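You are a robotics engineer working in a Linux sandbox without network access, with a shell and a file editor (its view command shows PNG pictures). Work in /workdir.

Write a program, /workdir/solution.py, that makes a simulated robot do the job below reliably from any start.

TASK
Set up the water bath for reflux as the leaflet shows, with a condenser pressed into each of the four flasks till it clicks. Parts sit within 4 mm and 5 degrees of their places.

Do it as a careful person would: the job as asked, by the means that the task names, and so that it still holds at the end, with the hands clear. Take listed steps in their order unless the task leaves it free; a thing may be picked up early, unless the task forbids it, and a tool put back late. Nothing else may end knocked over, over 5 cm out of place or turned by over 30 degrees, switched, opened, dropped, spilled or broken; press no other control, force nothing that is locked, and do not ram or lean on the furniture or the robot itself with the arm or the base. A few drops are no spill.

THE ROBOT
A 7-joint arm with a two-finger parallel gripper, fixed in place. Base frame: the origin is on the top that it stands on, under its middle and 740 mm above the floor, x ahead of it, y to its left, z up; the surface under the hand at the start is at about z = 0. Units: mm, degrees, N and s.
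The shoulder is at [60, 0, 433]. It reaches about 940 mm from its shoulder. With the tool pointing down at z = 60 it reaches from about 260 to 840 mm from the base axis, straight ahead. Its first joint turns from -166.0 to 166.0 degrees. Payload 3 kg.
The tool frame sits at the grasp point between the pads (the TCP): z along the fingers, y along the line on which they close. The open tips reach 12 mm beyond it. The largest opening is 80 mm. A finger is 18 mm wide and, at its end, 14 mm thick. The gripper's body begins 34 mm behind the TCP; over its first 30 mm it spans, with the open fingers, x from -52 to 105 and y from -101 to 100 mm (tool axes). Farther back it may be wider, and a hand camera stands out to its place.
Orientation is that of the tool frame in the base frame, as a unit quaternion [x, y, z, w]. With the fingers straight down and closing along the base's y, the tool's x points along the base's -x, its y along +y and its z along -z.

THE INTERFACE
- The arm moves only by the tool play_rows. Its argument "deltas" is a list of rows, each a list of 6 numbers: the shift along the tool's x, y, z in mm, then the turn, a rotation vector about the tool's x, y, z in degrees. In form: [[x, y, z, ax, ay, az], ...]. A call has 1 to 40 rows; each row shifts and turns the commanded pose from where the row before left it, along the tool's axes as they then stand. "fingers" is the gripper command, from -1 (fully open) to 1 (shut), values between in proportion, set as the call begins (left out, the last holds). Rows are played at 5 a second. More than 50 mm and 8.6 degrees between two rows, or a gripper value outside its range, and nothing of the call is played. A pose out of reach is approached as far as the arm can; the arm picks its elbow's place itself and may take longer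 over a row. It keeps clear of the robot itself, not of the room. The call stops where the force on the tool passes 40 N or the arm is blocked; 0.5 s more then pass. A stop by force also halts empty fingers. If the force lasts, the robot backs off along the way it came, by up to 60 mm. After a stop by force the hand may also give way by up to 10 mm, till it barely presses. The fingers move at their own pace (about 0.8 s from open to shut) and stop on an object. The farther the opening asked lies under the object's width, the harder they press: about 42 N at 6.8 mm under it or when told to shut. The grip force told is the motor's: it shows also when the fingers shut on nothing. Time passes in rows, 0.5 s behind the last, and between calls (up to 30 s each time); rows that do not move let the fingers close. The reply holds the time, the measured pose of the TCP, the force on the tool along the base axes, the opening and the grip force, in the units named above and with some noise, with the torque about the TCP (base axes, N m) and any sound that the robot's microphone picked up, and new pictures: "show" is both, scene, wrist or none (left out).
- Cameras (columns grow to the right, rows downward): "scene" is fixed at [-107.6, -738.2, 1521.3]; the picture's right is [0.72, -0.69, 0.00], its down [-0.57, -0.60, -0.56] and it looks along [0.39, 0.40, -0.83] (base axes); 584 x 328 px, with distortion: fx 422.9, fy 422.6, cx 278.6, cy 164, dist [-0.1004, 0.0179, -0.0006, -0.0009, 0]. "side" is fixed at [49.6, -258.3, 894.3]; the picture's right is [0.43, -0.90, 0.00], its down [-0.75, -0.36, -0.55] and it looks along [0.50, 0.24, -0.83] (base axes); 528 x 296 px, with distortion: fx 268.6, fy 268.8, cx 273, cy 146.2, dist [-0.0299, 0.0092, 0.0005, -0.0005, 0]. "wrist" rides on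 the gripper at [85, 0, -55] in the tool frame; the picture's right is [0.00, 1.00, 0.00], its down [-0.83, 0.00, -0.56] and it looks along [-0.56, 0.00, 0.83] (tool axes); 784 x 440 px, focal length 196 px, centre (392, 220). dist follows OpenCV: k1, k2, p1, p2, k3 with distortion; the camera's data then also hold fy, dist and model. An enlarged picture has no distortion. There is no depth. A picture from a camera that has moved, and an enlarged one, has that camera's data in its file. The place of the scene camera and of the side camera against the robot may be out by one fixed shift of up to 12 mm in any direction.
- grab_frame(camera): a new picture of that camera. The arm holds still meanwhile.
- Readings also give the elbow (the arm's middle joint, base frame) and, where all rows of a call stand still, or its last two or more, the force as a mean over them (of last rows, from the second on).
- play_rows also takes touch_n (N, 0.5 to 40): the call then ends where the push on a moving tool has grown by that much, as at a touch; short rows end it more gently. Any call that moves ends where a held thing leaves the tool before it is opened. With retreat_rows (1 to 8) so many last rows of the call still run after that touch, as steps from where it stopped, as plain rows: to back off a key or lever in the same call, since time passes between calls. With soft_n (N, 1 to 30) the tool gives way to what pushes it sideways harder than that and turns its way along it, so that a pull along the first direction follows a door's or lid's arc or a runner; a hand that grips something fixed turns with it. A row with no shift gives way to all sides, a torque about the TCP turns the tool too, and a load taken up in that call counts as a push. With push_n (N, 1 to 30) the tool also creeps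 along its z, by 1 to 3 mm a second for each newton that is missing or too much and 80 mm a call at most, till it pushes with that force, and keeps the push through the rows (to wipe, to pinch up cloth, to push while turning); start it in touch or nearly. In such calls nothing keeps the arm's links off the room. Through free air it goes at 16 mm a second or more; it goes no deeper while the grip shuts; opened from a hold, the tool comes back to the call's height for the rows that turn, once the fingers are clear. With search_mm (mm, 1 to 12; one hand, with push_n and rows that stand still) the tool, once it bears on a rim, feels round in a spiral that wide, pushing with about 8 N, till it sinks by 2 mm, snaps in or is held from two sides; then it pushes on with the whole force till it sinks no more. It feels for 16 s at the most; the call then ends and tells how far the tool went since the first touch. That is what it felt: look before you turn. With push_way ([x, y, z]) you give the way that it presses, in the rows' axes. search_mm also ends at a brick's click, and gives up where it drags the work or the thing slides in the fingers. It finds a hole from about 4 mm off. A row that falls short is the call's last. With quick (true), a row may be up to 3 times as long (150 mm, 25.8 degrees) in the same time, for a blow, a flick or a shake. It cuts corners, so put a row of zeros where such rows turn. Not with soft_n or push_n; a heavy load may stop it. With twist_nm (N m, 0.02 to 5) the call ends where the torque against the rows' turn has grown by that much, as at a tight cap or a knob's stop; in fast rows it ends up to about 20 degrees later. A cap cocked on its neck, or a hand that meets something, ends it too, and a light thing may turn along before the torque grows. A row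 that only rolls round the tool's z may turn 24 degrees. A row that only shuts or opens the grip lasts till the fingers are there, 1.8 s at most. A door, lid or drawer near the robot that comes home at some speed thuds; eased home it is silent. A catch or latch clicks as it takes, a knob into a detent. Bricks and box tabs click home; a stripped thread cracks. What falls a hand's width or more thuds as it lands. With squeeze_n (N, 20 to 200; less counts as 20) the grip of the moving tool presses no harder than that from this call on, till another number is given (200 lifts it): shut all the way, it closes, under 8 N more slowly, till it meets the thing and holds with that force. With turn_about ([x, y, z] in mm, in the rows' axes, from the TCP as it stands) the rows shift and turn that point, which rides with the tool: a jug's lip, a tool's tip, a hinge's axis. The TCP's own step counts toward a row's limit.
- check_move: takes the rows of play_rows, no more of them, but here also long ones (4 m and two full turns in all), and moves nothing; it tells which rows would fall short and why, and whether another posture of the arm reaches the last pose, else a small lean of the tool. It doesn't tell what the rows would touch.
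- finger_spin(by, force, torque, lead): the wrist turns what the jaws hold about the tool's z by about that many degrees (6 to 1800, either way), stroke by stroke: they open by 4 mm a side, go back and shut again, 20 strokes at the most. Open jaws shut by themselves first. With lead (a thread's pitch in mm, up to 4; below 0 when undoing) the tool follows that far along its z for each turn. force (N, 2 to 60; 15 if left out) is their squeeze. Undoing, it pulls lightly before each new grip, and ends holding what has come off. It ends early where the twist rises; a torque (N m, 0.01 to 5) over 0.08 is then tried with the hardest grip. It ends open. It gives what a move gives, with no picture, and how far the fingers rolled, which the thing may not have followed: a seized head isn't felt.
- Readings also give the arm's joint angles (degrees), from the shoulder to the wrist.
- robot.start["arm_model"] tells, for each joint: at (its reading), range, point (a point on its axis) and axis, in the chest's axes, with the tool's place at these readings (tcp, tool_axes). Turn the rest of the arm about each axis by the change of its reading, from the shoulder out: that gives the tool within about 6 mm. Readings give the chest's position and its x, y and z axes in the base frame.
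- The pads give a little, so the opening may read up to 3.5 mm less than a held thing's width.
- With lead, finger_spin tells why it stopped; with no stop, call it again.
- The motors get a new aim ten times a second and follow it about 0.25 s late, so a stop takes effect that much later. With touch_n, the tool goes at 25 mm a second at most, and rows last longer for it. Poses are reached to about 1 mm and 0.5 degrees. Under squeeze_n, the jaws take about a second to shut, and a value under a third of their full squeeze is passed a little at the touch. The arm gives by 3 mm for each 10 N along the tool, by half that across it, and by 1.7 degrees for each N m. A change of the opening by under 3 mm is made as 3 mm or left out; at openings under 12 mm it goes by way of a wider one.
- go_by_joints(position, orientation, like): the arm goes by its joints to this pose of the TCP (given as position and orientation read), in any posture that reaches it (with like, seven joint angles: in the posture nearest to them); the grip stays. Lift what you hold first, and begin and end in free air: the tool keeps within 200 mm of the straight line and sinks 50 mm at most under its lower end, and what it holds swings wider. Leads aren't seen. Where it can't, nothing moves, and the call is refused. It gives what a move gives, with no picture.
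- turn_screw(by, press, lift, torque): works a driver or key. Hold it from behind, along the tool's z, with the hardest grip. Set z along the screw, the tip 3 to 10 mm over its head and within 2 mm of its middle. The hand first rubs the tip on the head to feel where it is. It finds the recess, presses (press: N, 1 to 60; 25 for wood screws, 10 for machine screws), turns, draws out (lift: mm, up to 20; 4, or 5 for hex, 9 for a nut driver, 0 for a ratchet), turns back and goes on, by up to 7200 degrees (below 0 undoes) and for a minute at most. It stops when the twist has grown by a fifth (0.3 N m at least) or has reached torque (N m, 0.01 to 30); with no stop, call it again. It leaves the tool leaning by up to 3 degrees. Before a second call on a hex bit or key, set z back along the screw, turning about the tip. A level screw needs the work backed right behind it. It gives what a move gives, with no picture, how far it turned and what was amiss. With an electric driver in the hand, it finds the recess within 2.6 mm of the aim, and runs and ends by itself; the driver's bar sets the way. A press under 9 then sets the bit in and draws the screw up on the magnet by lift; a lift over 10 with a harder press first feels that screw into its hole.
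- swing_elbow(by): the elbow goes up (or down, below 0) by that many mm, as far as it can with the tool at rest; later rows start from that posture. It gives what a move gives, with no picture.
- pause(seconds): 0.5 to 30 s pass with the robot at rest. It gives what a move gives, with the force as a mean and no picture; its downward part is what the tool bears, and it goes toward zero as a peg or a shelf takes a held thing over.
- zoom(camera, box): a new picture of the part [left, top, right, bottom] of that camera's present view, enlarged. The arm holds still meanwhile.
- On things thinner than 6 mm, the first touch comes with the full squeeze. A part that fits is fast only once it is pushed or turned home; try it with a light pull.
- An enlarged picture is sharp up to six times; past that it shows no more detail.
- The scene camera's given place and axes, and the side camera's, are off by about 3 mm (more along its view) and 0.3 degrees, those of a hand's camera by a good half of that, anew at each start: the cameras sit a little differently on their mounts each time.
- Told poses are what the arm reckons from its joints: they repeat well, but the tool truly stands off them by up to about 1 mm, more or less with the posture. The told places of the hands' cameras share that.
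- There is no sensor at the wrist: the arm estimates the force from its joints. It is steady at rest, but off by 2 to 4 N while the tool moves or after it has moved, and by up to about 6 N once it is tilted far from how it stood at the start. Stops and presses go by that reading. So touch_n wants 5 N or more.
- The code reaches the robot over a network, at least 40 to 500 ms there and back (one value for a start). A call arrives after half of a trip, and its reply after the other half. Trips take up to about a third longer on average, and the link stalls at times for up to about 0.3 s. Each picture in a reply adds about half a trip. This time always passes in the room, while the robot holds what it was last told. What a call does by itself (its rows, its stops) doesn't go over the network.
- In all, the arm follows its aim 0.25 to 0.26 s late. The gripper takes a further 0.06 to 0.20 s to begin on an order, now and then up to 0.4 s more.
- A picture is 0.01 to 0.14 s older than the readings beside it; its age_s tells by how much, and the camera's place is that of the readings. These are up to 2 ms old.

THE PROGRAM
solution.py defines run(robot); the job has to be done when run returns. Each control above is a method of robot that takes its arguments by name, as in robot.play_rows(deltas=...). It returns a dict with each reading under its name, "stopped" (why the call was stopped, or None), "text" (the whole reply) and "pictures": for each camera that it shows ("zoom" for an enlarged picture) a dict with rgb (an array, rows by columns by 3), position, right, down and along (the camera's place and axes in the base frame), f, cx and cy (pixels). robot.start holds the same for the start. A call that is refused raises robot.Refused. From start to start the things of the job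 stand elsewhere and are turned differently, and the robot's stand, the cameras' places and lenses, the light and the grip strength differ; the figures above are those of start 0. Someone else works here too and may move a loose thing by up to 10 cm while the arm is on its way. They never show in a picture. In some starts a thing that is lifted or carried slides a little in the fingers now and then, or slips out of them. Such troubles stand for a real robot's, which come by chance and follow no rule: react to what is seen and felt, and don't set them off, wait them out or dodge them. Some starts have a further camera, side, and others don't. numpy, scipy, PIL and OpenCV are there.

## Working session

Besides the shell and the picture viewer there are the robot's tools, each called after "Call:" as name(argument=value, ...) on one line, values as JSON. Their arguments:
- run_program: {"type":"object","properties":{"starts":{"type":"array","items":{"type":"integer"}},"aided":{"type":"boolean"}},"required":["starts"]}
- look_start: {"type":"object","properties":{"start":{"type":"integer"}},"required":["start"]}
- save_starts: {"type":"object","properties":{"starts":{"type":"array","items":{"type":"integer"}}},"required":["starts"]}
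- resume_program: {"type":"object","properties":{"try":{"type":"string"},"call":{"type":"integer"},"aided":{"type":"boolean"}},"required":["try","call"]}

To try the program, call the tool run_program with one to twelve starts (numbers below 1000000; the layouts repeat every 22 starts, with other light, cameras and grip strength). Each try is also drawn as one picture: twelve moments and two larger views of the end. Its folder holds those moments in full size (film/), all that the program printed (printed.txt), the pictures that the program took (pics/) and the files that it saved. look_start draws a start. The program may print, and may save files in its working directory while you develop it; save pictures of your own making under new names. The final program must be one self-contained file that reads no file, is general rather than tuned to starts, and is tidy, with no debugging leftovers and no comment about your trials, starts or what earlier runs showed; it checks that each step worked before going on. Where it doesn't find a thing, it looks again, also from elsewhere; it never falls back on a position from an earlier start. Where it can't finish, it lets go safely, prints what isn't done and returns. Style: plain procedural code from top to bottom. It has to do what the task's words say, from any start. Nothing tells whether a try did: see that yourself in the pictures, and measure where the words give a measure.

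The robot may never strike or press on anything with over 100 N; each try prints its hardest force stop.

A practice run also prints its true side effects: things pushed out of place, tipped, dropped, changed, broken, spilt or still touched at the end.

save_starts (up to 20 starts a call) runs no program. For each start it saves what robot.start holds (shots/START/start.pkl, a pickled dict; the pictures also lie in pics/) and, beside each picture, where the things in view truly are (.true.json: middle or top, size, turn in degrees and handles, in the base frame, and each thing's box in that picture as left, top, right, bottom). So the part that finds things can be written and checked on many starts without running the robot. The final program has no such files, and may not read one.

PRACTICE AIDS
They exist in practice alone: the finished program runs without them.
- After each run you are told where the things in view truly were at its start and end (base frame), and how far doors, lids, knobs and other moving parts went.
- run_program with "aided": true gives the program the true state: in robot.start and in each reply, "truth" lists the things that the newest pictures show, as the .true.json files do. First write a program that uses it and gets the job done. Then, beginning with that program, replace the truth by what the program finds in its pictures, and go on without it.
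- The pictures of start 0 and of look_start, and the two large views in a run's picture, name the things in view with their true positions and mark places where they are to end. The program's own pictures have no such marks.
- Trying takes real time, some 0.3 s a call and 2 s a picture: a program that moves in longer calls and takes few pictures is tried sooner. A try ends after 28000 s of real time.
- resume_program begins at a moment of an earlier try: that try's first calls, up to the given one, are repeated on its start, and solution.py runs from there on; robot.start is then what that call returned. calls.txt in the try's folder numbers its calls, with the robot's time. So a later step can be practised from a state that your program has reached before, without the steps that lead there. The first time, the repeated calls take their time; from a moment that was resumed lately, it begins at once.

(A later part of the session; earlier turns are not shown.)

View /workdir/runs/029_start103/film.png

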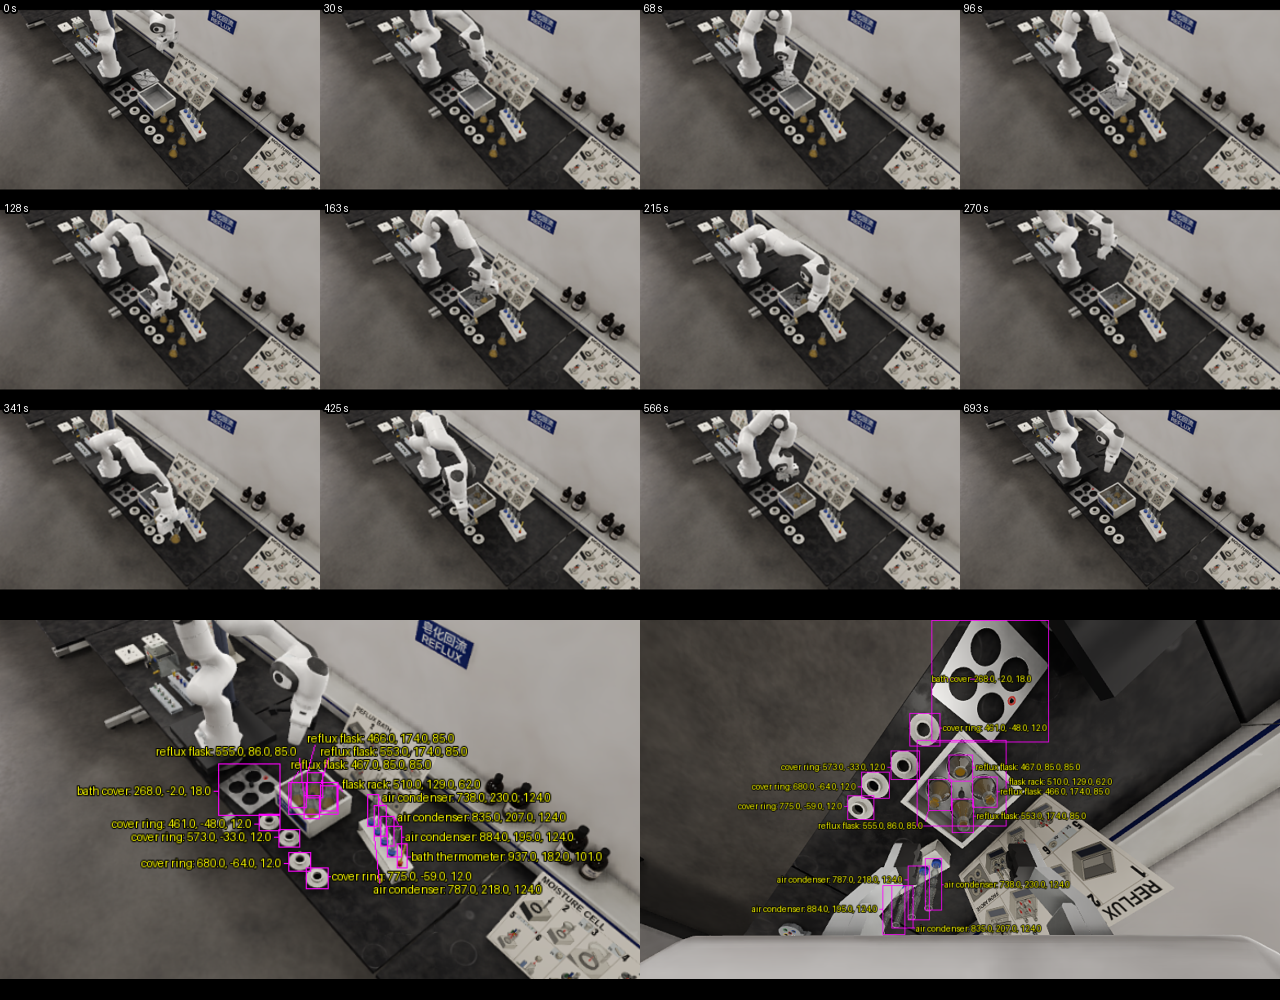

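```bash
cd /workdir && ls dev && wc -l dev/p*.py && cat dev/p1_base.py
```

```text
build.sh
c1.py
c2.py
c3.py
c4.py
e1.py
e2.py
e3.py
e4.py
e5.py
final.py
final_v1.py
full.py
g1.py
g2.py
g3.py
g4.py
g5.py
g6.py
g7.py
h1.py
h2.py
h3.py
k1.py
k2.py
k3.py
k4.py
k5.py
k6.py
k7.py
lib0.py
log.py
m1.py
m2.py
m3.py
m4.py
m5.py
m6.py
mont.py
p1_base.py
p2_vision.py
p3_arm.py
p3b_plan.py
p4_move.py
p5_stock.py
p6_job.py
q1.py
q2.py
q3.py
q4.py
q5.py
q6.py
r1.py
r2.py
r3.py
r4.py
r5.py
r6.py
rect.py
show.py
show2.py
state.py
sub.py
t1.py
vt.py
x1.py
  111 dev/p1_base.py
  461 dev/p2_vision.py
  186 dev/p3_arm.py
  254 dev/p3b_plan.py
  130 dev/p4_move.py
  120 dev/p5_stock.py
  475 dev/p6_job.py
 1737 total
"""Sets up the water bath for reflux in the leaflet's order: rack, four flasks, cover,
four rings and the thermometer, four condensers.

Each part is found in the wrist camera's pictures by its outline, taken on a way planned round
the other things, measured in the hand, lowered till it touches and checked once it is let go.

Units are mm, degrees and N. Frames are 4 x 4 matrices. The frame of a part lies under its
middle. A pose of the hand is (x, y, z, yaw, tilt), and its jaws always close level.
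"""
import cv2
import numpy as np
from scipy.spatial.transform import Rotation

# ---------------------------------------------------------------- the parts

RIM = 104.0                                  # height of the bath's rim
BATH_OUT = (111.3, 103.4)                    # half sizes of the rim
BATH_IN = (98.2, 90.2)
SEATS = [(44.0, 44.0), (-44.0, 44.0), (44.0, -44.0), (-44.0, -44.0)]
PORT = (0.0, 76.0)                           # the thermometer's hole in the cover
# What the holder holds: the kind, its place along the holder and the height of its foot.
SLOTS = [("condenser", x, 36.0) for x in (-105.0, -55.0, -5.0, 45.0)] + [("thermometer", 100.0, 10.0)]

# Solids: (x, y, half length or radius, half width or None for a cylinder, foot, top).
SOLIDS = {
    "bath": [(104.5, 0, 6.5, 103, 0, RIM), (-104.5, 0, 6.5, 103, 0, RIM),
             (0, 96.5, 111, 6.5, 0, RIM), (0, -96.5, 111, 6.5, 0, RIM)],
    "leaflet": [(0, 335 + 8 * k, 330, 100 - 8 * k, 0, 33 * k + 33) for k in range(8)],
    "rack": [(0, 0, 96, 88, 0, 12), (0, 0, 8, None, 12, 72)],
    "cover": [(0, 0, 107, 99, 0, 9), (0, 0, 10, None, 9, 36)],
    "flask": [(0, 0, 32, None, 0, 28), (0, 0, 27, None, 28, 50), (0, 0, 21, None, 50, 70),
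              (0, 0, 15.5, None, 70, 110)],
    "ring": [(0, 0, 39, None, 0, 8), (0, 0, 22, None, 8, 23)],
    "holder": [(0, 0, 130, 40, 0, 62)],
    "condenser": [(0, 0, 11, None, 0, 26), (0, 0, 15, None, 26, 38), (0, 0, 12, None, 38, 142),
                  (0, 0, 10, None, 142, 176)],
    "thermometer": [(0, 0, 9, None, 52, 72), (0, 0, 4.5, None, 0, 181)],
}
TOPPLE = 99.0                                # a flask on its side has turned this far from upright
FALLEN = ("neck", "belly")                   # a flask on its side goes by the part that it is taken by
SOLIDS.update(dict.fromkeys(FALLEN, SOLIDS["flask"]))

# ---------------------------------------------------------------- frames

UPRIGHT = np.diag([-1.0, 1.0, -1.0])


def turn(axis, degrees):
    """The rotation matrices about x (0), y (1) or z (2) for one angle or an array of them."""
    a = np.radians(np.asarray(degrees, float))
    i, j = (axis + 1) % 3, (axis + 2) % 3
    out = np.zeros(a.shape + (3, 3))
    out[..., axis, axis] = 1
    out[..., i, i] = out[..., j, j] = np.cos(a)
    out[..., j, i] = np.sin(a)
    out[..., i, j] = -np.sin(a)
    return out


def frame(position, rotation=np.eye(3)):
    position = np.asarray(position, float)
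    out = np.zeros(position.shape[:-1] + (4, 4))
    out[..., :3, :3] = rotation
    out[..., :3, 3] = position
    out[..., 3, 3] = 1
    return out


def level_frame(x, y, z, yaw=0.0):
    return frame([x, y, z], turn(2, yaw))


def nudge(six):
    """A small shift (mm) and turn (degrees) as a frame."""
    return frame(six[:3], Rotation.from_rotvec(six[3:], degrees=True).as_matrix())


def carry_points(frames, points):
    """Points given in a frame, or in each of an array of frames, as they lie in the base frame."""
    return np.asarray(points, float) @ np.swapaxes(frames[..., :3, :3], -1, -2) + frames[..., None, :3, 3]


def yaw_of(f):
    return np.degrees(np.arctan2(f[1, 0], f[0, 0]))


def lean_of(f):
    return np.degrees(np.arccos(min(1.0, abs(f[2, 2]))))


def wrap(degrees, period=360.0):
    return (degrees + period / 2) % period - period / 2


def heading(degrees):
    a = np.radians(degrees)
    return np.stack([np.cos(a), np.sin(a), 0 * a], -1)


def lying(place):
    """The frame of a flask that lies on its side, with its mouth towards the y of a level frame."""
    return place @ frame([0, -10, 32], turn(0, -TOPPLE))


def tool_frame(pose):
    """With no tilt the fingers point down and the camera looks towards `yaw`; a tilt above
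    zero swings the fingers that way too."""
    pose = np.asarray(pose, float)
    return frame(pose[..., :3], turn(2, pose[..., 3]) @ turn(1, -pose[..., 4]) @ UPRIGHT)
```

```bash
cd /workdir && cat dev/p2_vision.py
```

```text
# ---------------------------------------------------------------- pictures

GREY, WARM, RED = 0, 1, 2                    # brightness, amber against blue, red against green
CAMERA_IN_TOOL = frame([85, 0, -55], np.array([[0, 1, 0], [-0.8269, 0, -0.5624], [-0.5624, 0, 0.8269]]).T)


def white_of(rgb):
    """The colour that white has in a camera, from a wide picture of the room."""
    pixels = rgb[::3, ::3].reshape(-1, 3).astype(float)
    pixels = pixels[(pixels.min(1) > 25) & (pixels.max(1) < 250)]
    grey = pixels.mean(1, keepdims=True)
    return np.median(pixels / grey, 0) * np.percentile(grey, 95)


def develop(raw, white, mount=np.eye(4), bloom=0.7):
    """A picture with its colours split into channels and its camera as a frame."""
    r, g, b = (raw["rgb"] / white).astype(np.float32).transpose(2, 0, 1)
    axes = Rotation.from_matrix(np.array([raw["right"], raw["down"], raw["along"]]).T).as_matrix()
    told = frame(raw["position"], axes)
    return {"layers": cv2.merge([(r + g + b) / 3, (r + g) / 2 - b, r - g]), "told": told, "camera": told @ mount,
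            "f": raw["f"], "fy": raw.get("fy", raw["f"]), "centre": np.array([raw["cx"], raw["cy"]]) - 0.5,
            "dist": raw.get("dist"), "bloom": bloom, "solids": [], "hidden": np.zeros(r.shape, np.uint8)}


def project(picture, points):
    """The pixels of points given in the base frame, and their depths."""
    local = (points - picture["camera"][:3, 3]) @ picture["camera"][:3, :3]
    depth = np.maximum(local[:, 2], 1e-3)
    u, v = local[:, 0] / depth, local[:, 1] / depth
    if picture["dist"] is not None:
        k1, k2, p1, p2, k3 = picture["dist"]
        r2 = np.minimum(u * u + v * v, 3.0)
        gain = 1 + r2 * (k1 + r2 * (k2 + r2 * k3))
        u, v = u * gain + 2 * p1 * u * v + p2 * (r2 + 2 * u * u), v * gain + p1 * (r2 + 2 * v * v) + 2 * p2 * u * v
    return np.c_[picture["f"] * u, picture["fy"] * v] + picture["centre"], depth


def in_view(picture, pixels, border=3):
    """Which pixels lie in the picture and are not covered by the hand."""
    h, w = picture["hidden"].shape
    inside = (pixels >= border).all(1) & (pixels[:, 0] < w - border) & (pixels[:, 1] < h - border)
    whole = np.where(inside[:, None], pixels, 0).astype(int)
    return inside & (picture["hidden"][whole[:, 1], whole[:, 0]] == 0)


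def in_sight(picture, points):
    """Which points none of the picture's solids hide."""
    rays = picture["camera"][:3, 3] - points
    length = np.linalg.norm(rays, axis=1)[:, None]
    steps = np.minimum(np.geomspace(4, 300, 50) / length, 1)
    return clearance(points[:, None] + steps[..., None] * rays[:, None], picture["solids"], enough=1.0) > -0.5


def sample(picture, pixels):
    """The three channels at a two-dimensional array of pixels."""
    pixels = np.clip(pixels, -10, 4000).astype(np.float32)
    return cv2.remap(picture["layers"], pixels[..., 0], pixels[..., 1], cv2.INTER_LINEAR,
                     borderMode=cv2.BORDER_REPLICATE)


def box_corners(x0, x1, y0, y1, z0, z1):
    return np.array([(x, y, z) for x in (x0, x1) for y in (y0, y1) for z in (z0, z1)], float)


def hide_hand(picture, gap):
    """Marks what the hand's own body and fingers cover in a picture of the wrist camera."""
    tool = picture["camera"] @ np.linalg.inv(CAMERA_IN_TOOL)
    blocks = [box_corners(-22, 22, -110, 110, -60, -33)]
    for side in (-1, 1):
        a = gap / 2 - 1.5
        blocks.append(box_corners(-10, 10, side * a, side * (a + 18), -9, 14))
        blocks.append(np.r_[box_corners(-11, 11, side * (a + 5), side * (a + 20), -9, -8),
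                            box_corners(-12, 12, side * a, side * (a + 30), -40, -24)])
    for corners in blocks:
        pixels = project(picture, carry_points(tool, corners))[0]
        cv2.fillConvexPoly(picture["hidden"], cv2.convexHull(np.clip(pixels, -2e4, 2e4).astype(np.int32)), 1)


# ---------------------------------------------------------------- outlines of the parts
# An outline is a table with one row for each point of an edge: the point (3), the way the edge
# runs (3), the way across it (3), the channel that shows it, and whether that channel falls (1)
# or rises (-1) across it, or may do either (0).

def edge_rows(points, along, across, channel, sense):
    n = len(points)
    return np.c_[points, np.broadcast_to(along, (n, 3)), np.broadcast_to(across, (n, 3)),
                 np.full(n, channel), np.full(n, sense)]


def circle(eye, x, y, z, radius, channel, sense, part="all", count=40):
    """A level circle: all of it, or the part of it that is near to the eye or far from it."""
    out = heading(np.arange(count) * 360.0 / count)
    points = np.array([x, y, z]) + radius * out
    faces = ((eye - points) * out).sum(1) > 0
    keep = {"all": faces | ~faces, "near": faces, "far": ~faces}[part]
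    return edge_rows(points, np.cross([0, 0, 1], out), out, channel, sense)[keep]


def line(start, end, across, channel, sense, count=20):
    start, end = np.array(start, float), np.array(end, float)
    along = (end - start) / np.linalg.norm(end - start)
    return edge_rows(np.linspace(start, end, count), along, across, channel, sense)


def rectangle(half, z, channel, sense, corner=8, count=20):
    x, y = half
    rows = []
    for s in (-1, 1):
        rows.append(line((s * x, corner - y, z), (s * x, y - corner, z), (s, 0, 0), channel, sense, count))
        rows.append(line((corner - x, s * y, z), (x - corner, s * y, z), (0, s, 0), channel, sense, count))
    return np.vstack(rows)


def flanks(eye, low, high, channel, sense, count=10):
    """The two sides of a cone or tube between two (radius, height) pairs, as the eye sees them."""
    slope = (high[0] - low[0]) / (high[1] - low[1])
    cosine = (low[0] + slope * (eye[2] - low[1])) / max(np.hypot(eye[0], eye[1]), 1e-6)
    rows = [np.zeros((0, 11))]
    if abs(cosine) < 0.9:
        for s in (-1, 1):
            out = heading(np.degrees(np.arctan2(eye[1], eye[0]) + s * np.arccos(cosine)))
            start, end = low[0] * out + [0, 0, low[1]], high[0] * out + [0, 0, high[1]]
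            rows.append(line(start, end, out, channel, sense, count))
    return np.vstack(rows)


def collar(eye, radius, foot, top, channel, sense, count=40):
    """The outline of a short solid cylinder seen from above."""
    return [circle(eye, 0, 0, top, radius, channel, sense, "far"),
            flanks(eye, (radius, foot), (radius, top), channel, sense, 4),
            circle(eye, 0, 0, foot, radius, channel, sense, "near", count)]


def band_edge(eye, z, radius, channel, way, part):
    """The edge of a band round the axis, seen from the side. Its channel falls upwards (1) or downwards (-1)."""
    rows = circle(eye, 0, 0, z, radius, channel, 1, part, 24)
    rows[:, 6:9] = 0, 0, way
    return rows


def rounded(eye, rows, radius):
    """The outline of a rounded edge whose core runs along the given rows."""
    out = np.cross(rows[:, 3:6], eye - rows[:, :3])
    out *= (np.sign((out * rows[:, 6:9]).sum(1)) / np.linalg.norm(out, axis=1))[:, None]
    return np.c_[rows[:, :3] + radius * out, rows[:, 3:]]


def facing(eye, rows):
    return rows[((eye - rows[:, :3]) * rows[:, 6:9]).sum(1) > 0]


def outline(kind, eye):
    """The edges that a part shows to an eye, both in the part's frame."""
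    if kind == "bath":
        rows = [rectangle(BATH_OUT, RIM, GREY, 1), rectangle(BATH_IN, RIM, GREY, -1)]
    elif kind == "rack":
        rows = [rectangle((95.3, 87.3), 2.3, GREY, 1)]
        for x, y in SEATS:
            rows += [circle(eye, x, y, 12.3, 37.3, GREY, 1, count=20),
                     circle(eye, x, y, 12.3, 35.4, GREY, -1, count=20)]
    elif kind == "cover":
        rows = [rectangle((106.5, 98.7), 8.4, GREY, 1, 12, 12), circle(eye, *PORT, 8.8, 10.1, RED, 1, count=16)]
        rows += [circle(eye, x, y, 8.2, 35.2, GREY, -1, count=28) for x, y in SEATS]
    elif kind == "holder":
        rows = [rectangle((130, 40), 62, GREY, 1), facing(eye, rectangle((130, 40), 1, GREY, 1, count=10))]
    elif kind == "ring" and np.linalg.norm(eye) < 250:
        rows = [circle(eye, 0, 0, 8.1, 39.6, GREY, 0), circle(eye, 0, 0, 5.2, 39.6, GREY, 0, "near"),
                circle(eye, 0, 0, 21.9, 21.8, GREY, 0), circle(eye, 0, 0, 21.9, 16.8, GREY, 0)]
    elif kind == "ring":
        rows = [circle(eye, 0, 0, 8.3, 39.5, GREY, 1), circle(eye, 0, 0, 22.1, 21.8, GREY, 1, "near"),
                circle(eye, 0, 0, 22.1, 16.8, GREY, -1)]
    elif kind == "flask":
        rows = [rounded(eye, circle(eye, 0, 0, 6.2, 26.1, GREY, 0, "near"), 4.9),
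                circle(eye, 0, 0, 17.6, 28, WARM, 1, "far", 16),
                circle(eye, 0, 0, 83.6, 13.9, GREY, 1, "near"),
                flanks(eye, (13.9, 88), (13.9, 103), GREY, 1, 6),
                circle(eye, 0, 0, 106.1, 15.3, GREY, 0, "near", 24),
                circle(eye, 0, 0, 109.2, 15.3, GREY, 0, "far", 24),
                circle(eye, 0, 0, 109.2, 11.5, GREY, 0, count=24)]
    elif kind in FALLEN:
        rows = [band_edge(eye, 2.5, 28.6, WARM, -1, "far" if eye[2] < 2.5 else "near"),
                band_edge(eye, 17, 28, WARM, 1, "near"),
                flanks(eye, (27.5, 24), (13.8, 66), GREY, 1),
                band_edge(eye, 83.6, 13.9, GREY, -1, "near"),
                flanks(eye, (13.9, 85), (13.9, 103), GREY, 1, 8),
                band_edge(eye, 105, 13.9, GREY, 1, "far" if eye[2] > 105 else "near")]
    elif kind == "condenser":
        rows = [*collar(eye, 14.5, 27.6, 39.8, WARM, -1),
                circle(eye, 0, 0, 176, 9.75, GREY, 1, count=20),
                circle(eye, 0, 0, 176, 7.75, GREY, -1, count=20)]
    elif kind == "thermometer":
        rows = [*collar(eye, 8.8, 51.5, 69.2, RED, 1, 16),
                flanks(eye, (3.45, 75), (3.45, 172), WARM, 1, 14),
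                circle(eye, 0, 0, 69.2, 3.45, RED, -1, "near", 32),
                circle(eye, 0, 0, 180.3, 1.9, WARM, 1, "far", 72 if eye[2] > 195 else 4)]
    return np.vstack(rows)


# ---------------------------------------------------------------- fitting outlines to pictures

def find_edges(picture, kind, place, span):
    """Looks across each point of an outline, `span` mm both ways, for the edge in the picture."""
    rows = outline(kind, (np.linalg.inv(place) @ picture["camera"])[:3, 3])
    pixels, depth = project(picture, carry_points(place, rows[:, :3]))
    seen = in_view(picture, pixels) & in_sight(picture, carry_points(place, rows[:, :3]))
    if seen.sum() < 8:
        return None
    rows, pixels, size = rows[seen], pixels[seen], depth[seen] / picture["f"]
    along = project(picture, carry_points(place, rows[:, :3] + 0.2 * rows[:, 3:6]))[0] - pixels
    across = project(picture, carry_points(place, rows[:, :3] + 0.2 * rows[:, 6:9]))[0] - pixels
    along /= np.linalg.norm(along, axis=1, keepdims=True) + 1e-9
    normal = along[:, ::-1] * [1, -1]
    normal *= np.where((normal * across).sum(1) < 0, -1, 1)[:, None]
    reach = np.maximum(span / size, 2.5)
    step = np.maximum(reach / 10, 0.7)
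    offsets = step[:, None] * np.arange(-13, 14)
    track = pixels[:, None] + offsets[..., None] * normal[:, None]
    each = np.arange(len(rows))
    profile = sum(sample(picture, track + s * along[:, None]) for s in (-1.5, 0, 1.5)) / 3
    profile = profile[each, :, rows[:, 9].astype(int)]
    signed = (profile[:, :-4] + profile[:, 1:-3] * 2 - profile[:, 3:-1] * 2 - profile[:, 4:]) / 3
    fall = np.where(rows[:, 10:] == 0, np.abs(signed), signed * rows[:, 10:])
    offsets = offsets[:, 3:-3]
    peaks = np.where((fall[:, 1:-1] >= fall[:, :-2]) & (fall[:, 1:-1] >= fall[:, 2:]), fall[:, 1:-1], 0)
    best = (np.sqrt(np.maximum(peaks, 0)) * np.exp(-(offsets / reach[:, None]) ** 2)).argmax(1)
    a, b, c = fall[each, best], fall[each, best + 1], fall[each, best + 2]
    shift = offsets[each, best] + step * np.clip(0.5 * (c - a) / np.maximum(2 * b - a - c, 1e-6), -1, 1)
    return {"points": rows[:, :3], "normal": normal, "pixels": pixels + shift[:, None] * normal, "size": size,
            "weight": np.clip((peaks[each, best] - 0.015) / 0.06, 0, 1), "shown": seen.mean(),
            "step": np.clip(signed[each, best + 1] / 0.3, -1, 1) * (rows[:, 9] == GREY)}


def misses(picture, place, edges):
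    """How far the edges found lie from the outline, in mm. Bright faces bloom into dark ones."""
    off = project(picture, carry_points(place, edges["points"]))[0] - edges["pixels"]
    return ((off * edges["normal"]).sum(1) + picture["bloom"] * edges["step"]) * edges["size"]


def agreement(picture, place, edges):
    """For each edge found, how well it bears the outline out."""
    return (np.abs(misses(picture, place, edges)) < np.maximum(0.8, 1.1 * edges["size"])) * edges["weight"]


def robust_fit(residuals, start, slack, weights, scale):
    """Moves the numbers `start` so that the residuals vanish. Residuals over `scale` count for
    nothing, and `slack` says how far each number may be expected to lie from zero."""
    x = np.array(start, float)
    free = np.flatnonzero(slack)
    for _ in range(3):
        r = residuals(x)
        slopes = np.array([(residuals(x + 0.05 * np.eye(len(x))[i]) - r) / 0.05 for i in free]).T
        w = weights * np.maximum(1 - (r / scale) ** 2, 0) ** 2
        stiff = 1 / np.asarray(slack, float)[free] ** 2
        curvature = slopes.T @ (slopes * w[:, None]) + np.diag(stiff)
        x[free] -= np.linalg.solve(curvature, slopes.T @ (w * r) + stiff * x[free])
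    return x


def fit(picture, kind, guess, slack, span, about=None, start=np.zeros(6)):
    """Fits a part to a picture by shifts and turns in the axes of the frame `about`, beginning
    with `start`. Returns its frame, the share of the edges in view that agree, and the share in view."""
    about = guess if about is None else about
    begun = nudge(start) @ np.linalg.inv(about) @ guess

    def placed(x):
        return about @ nudge(x) @ begun

    x = np.zeros(6)
    for width in np.geomspace(span, 1.2, 5):
        edges = find_edges(picture, kind, placed(x), width)
        if edges is None:
            return guess, 0.0, 0.0
        x = robust_fit(lambda v: misses(picture, placed(v), edges), x, slack, edges["weight"],
                       np.maximum(1.2 * width, 2.5 * edges["size"]))
    return placed(x), agreement(picture, placed(x), edges).mean(), edges["shown"]


def best_fit(picture, kind, guess, slack, starts, about=None):
    """The best of the fits from several starts. Of two that are about as good, the one nearer the guess wins."""
    best, merit = None, -np.inf
    for start in starts:
        found = fit(picture, kind, guess, slack, 4.5, about, np.array(start, float))
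        worth = found[1] - min(0.004 * np.abs(start).sum(), 0.06)
        if worth > merit:
            best, merit = found, worth
        if merit > 0.9:
            break
    return best


def refine(picture, kind, guess, span=8.0):
    """Fits a part that rests at a known height."""
    return fit(picture, kind, guess, [15, 15, 0, 0, 0, 0 if kind in ROUND else 6], span, frame(guess[:3, 3]))


def locate(picture, kind, guess):
    """Finds a part that rests within about a centimetre of a guess."""
    starts = [(x, y, 0, 0, 0, 0) for x, y in ((0, 0), (6, 0), (-6, 0), (0, 6), (0, -6))]
    return best_fit(picture, kind, guess, [10, 10, 0, 0, 0, 0 if kind in ROUND else 4], starts, frame(guess[:3, 3]))


def plainest(*fits):
    """The first of some fits that agrees about as well as the best of them."""
    return next(found for found in fits if found[1] > max(score for _, score, _ in fits) - 0.1)


def locate_leaning(picture, kind, guess):
    """Finds a part near a guess that may also lean, or stand higher."""
    starts = [(0, 0, z, x, y, 0) for z in (0, 4) for x, y in ((0, 0), (4, 0), (-4, 0), (0, 4), (0, -4))]
    return plainest(locate(picture, kind, guess),
                    best_fit(picture, kind, guess, [5, 5, 5, 4, 4, 0 if kind in ROUND else 4], starts))


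def locate_held(picture, kind, guess, jaws):
    """Finds a part in the hand. It may have swung about the jaws' line, the y axis of `jaws`,
    or slid down, or both."""
    spin = 0 if kind in ROUND else 4
    yaws = sorted({0, spin, -spin}, key=abs)
    swings = (0, 5, -5, 11, -11, 18, -18) + ((25, -25, 32, -32) if kind == "condenser" else ())
    fits = [fit(picture, kind, guess, [1, 0.5, 0.3, 0.1, 0.2, spin], 3, jaws)]
    for slack, slides, turns in (([1, 0.5, 0.3, 0.1, 3, spin], [0], swings),
                                 ([3, 1, 3, 0, 0, spin], [0, -5, -10, -15, -20, -25, -30, 5], [0]),
                                 ([3, 1, 3, 1, 3, spin], [-6, -13], swings)):
        starts = [(0, 0, slide, 0, swing, yaw) for swing in turns for slide in slides for yaw in yaws]
        fits.append(best_fit(picture, kind, guess, slack, starts, jaws))
    return plainest(*fits)


# ---------------------------------------------------------------- searching a picture

ROUND = ("flask", "ring", "condenser", "thermometer")
# For each kind: the height of its foot where it waits, the height at which it is searched for,
# the channel, the grid's pitch, and the share of its outline that has to agree.
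SEARCH = {"bath": (0, RIM, GREY, 4, 0.55), "rack": (0, 6, GREY, 4, 0.5), "cover": (0, 9, GREY, 4, 0.55),
          "holder": (0, 62, GREY, 4, 0.7), "ring": (0, 8, GREY, 3, 0.55), "flask": (0, 18, WARM, 3, 0.58),
          "condenser": (36, 68, WARM, 2, 0.4), "thermometer": (10, 72, RED, 2, 0.4)}


def pattern(kind):
    """The points of a part's pattern from above, and the ways in which its channel falls there."""
    radii = {"flask": 29, "condenser": 15, "thermometer": 9, "ring": 39}
    if kind in radii:
        out = heading(np.arange(0, 360, 7.5))[:, :2]
        return radii[kind] * out, -out if kind == "condenser" else out
    rows = outline(kind, np.array([0, 0, 1e5]))
    rows = rows[(rows[:, 9] == GREY) & ((rows[:, 2] < 10) | (kind != "rack"))]
    return rows[:, :2], rows[:, 6:8] * rows[:, 10:]


def sweep(picture, kind, centre, half, count):
    """The likeliest frames of a kind of part within `half` mm of a point."""
    foot, height, channel, pitch, _ = SEARCH[kind]
    points, falls = pattern(kind)
    k = int(np.hypot(*points.T).max() / pitch) + 2
    ticks = np.arange(-int(half / pitch) - k, int(half / pitch) + k + 1) * pitch
    x, y = np.meshgrid(centre[0] + ticks, centre[1] + ticks)
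    pixels = project(picture, np.c_[x.ravel(), y.ravel(), np.full(x.size, height)])[0]
    plan = cv2.GaussianBlur(sample(picture, pixels.reshape(x.shape + (2,)))[..., channel].copy(), (0, 0), 1.0)
    slope = -np.stack(np.gradient(plan)[::-1], -1) * in_view(picture, pixels).reshape(x.shape + (1,))
    slope = (slope / (np.linalg.norm(slope, axis=-1, keepdims=True) + 0.03)).astype(np.float32)
    yaws = [0.0] if kind in ROUND else np.arange(0, 180, 4.0)
    scores = []
    for yaw in yaws:
        spin = turn(2, yaw)[:2, :2]
        cells = np.rint(points @ spin.T / pitch).astype(int) + k
        kernel = np.zeros((2 * k + 1, 2 * k + 1, 2), np.float32)
        np.add.at(kernel, (cells[:, 1], cells[:, 0]), falls @ spin.T / len(points))
        scores.append(cv2.matchTemplate(slope, kernel, cv2.TM_CCORR))
    best, which = np.max(scores, 0), np.argmax(scores, 0)
    found = []
    for _ in range(count):
        row, column = np.unravel_index(best.argmax(), best.shape)
        if best[row, column] < 0.15:
            break
        found.append(level_frame(x[row + k, column + k], y[row + k, column + k], foot, yaws[which[row, column]]))
        cv2.circle(best, (int(column), int(row)), int(min(k, 30 / pitch)), 0, -1)
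    return found


def slot_colours(picture, holder):
    """How strongly each slot of the holder shows the colour of its part's collar."""
    colours = []
    for kind, x, _ in SLOTS:
        radius, height, channel, sense = (12, 74, WARM, -1) if kind == "condenser" else (6, 78, RED, 1)
        points = carry_points(holder, radius * heading(np.arange(0, 360, 15.0)) + [x, 0, height])
        colours.append(sense * sample(picture, project(picture, points)[0][None])[..., channel].mean())
    return np.array(colours)


def detect(picture, kind, centre, half):
    """The parts of one kind that a picture shows, as (score, frame), the surest first."""
    found = []
    for guess in sweep(picture, kind, centre, half, 8):
        turns = {"rack": (0, 90), "bath": (0, 90), "cover": (0, 90, 180, 270)}.get(kind, (0,))
        fits = [refine(picture, kind, guess @ level_frame(0, 0, 0, yaw)) for yaw in turns]
        place, score, shown = max(fits, key=lambda f: f[1])
        if 0.25 < score < 0.9:
            place, score, shown = locate(picture, kind, place)
        if kind == "holder":
            place = max((place, place @ level_frame(0, 0, 0, 180)), key=lambda end: slot_colours(picture, end).sum())
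            score *= slot_colours(picture, place).max() > 0.1
        if score > SEARCH[kind][4] and shown > 0.8:
            found.append((score, place))
    kept = []
    for score, place in sorted(found, key=lambda f: -f[0]):
        if all(np.linalg.norm(place[:2, 3] - other[:2, 3]) > 1.5 * SOLIDS[kind][0][2] for _, other in kept):
            kept.append((score, place))
    return kept


def detect_fallen(picture, centre, half):
    """The fits of a flask on its side at the most amber spots near a point, the surest first."""
    ticks = np.arange(-half, half, 3.0)
    x, y = np.meshgrid(centre[0] + ticks, centre[1] + ticks)
    pixels = project(picture, np.c_[x.ravel(), y.ravel(), np.full(x.size, 32)])[0]
    amber = sample(picture, pixels.reshape(x.shape + (2,)))[..., WARM] * in_view(picture, pixels).reshape(x.shape)
    amber = cv2.GaussianBlur(amber, (0, 0), 4)
    peaks = np.flatnonzero(amber == cv2.dilate(amber, np.ones((15, 15))))
    found = []
    for i in peaks[np.argsort(-amber.flat[peaks])][:9]:
        guesses = [lying(level_frame(x.flat[i], y.flat[i], 0, yaw)) for yaw in range(0, 360, 10)]
        place = max((refine(picture, "neck", guess, 10) for guess in guesses), key=lambda f: f[1] * f[2])[0]
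        found.append(locate(picture, "neck", place))
    return sorted(found, key=lambda f: -f[1] * f[2])


def calibrate(pictures, bath):
    """From pictures of the bath's rim: how the wrist camera sits on its mount, how far bright faces
    bloom in it, the bath's frame, and the share of the rim that agrees with all that."""
    places = [refine(picture, "bath", bath, 10.0) for picture in pictures]
    views = [(p, find_edges(p, "bath", f[0], 2.0)) for p, f in zip(pictures, places) if f[1] > 0.4]
    views = [(picture, edges) for picture, edges in views if edges is not None]
    if len(views) < 2:
        return np.eye(4), 0.0, bath, 0.0

    def residuals(x):
        return np.concatenate([misses(dict(p, camera=p["told"] @ nudge(x[:6]), bloom=x[12]), bath @ nudge(x[6:12]), e)
                               for p, e in views])

    x = np.zeros(13)
    weights = np.concatenate([e["weight"] for _, e in views])
    for scale in (30, 8, 3, 1.5, 0.8):
        x = robust_fit(residuals, x, [4, 4, 4, 0.6, 0.6, 0.6, 30, 30, 0, 0, 0, 10, 2], weights, scale)
    return nudge(x[:6]), x[12], bath @ nudge(x[6:12]), np.average(np.abs(residuals(x)) < 0.8, weights=weights)


def label_side(pictures, bath):
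    """How much bluer the wall at the bath's -y is than the one at its +y."""
    blue = {-1: [0.0], 1: [0.0]}
    x, z = np.meshgrid(np.linspace(-80, 80, 17), np.linspace(30, 75, 7))
    for picture in pictures:
        eye = (np.linalg.inv(bath) @ picture["camera"])[:3, 3]
        side = 1 if eye[1] > 0 else -1
        wall = np.c_[x.ravel(), np.full(x.size, side * BATH_OUT[1]), z.ravel()]
        pixels = project(picture, carry_points(bath, wall))[0]
        seen = in_view(picture, pixels)
        if abs(eye[1]) > BATH_OUT[1] + 40 and seen.sum() > 30:
            blue[side].append(-sample(picture, pixels[seen][None])[..., WARM].mean())
    return max(blue[-1]) - max(blue[1])
```

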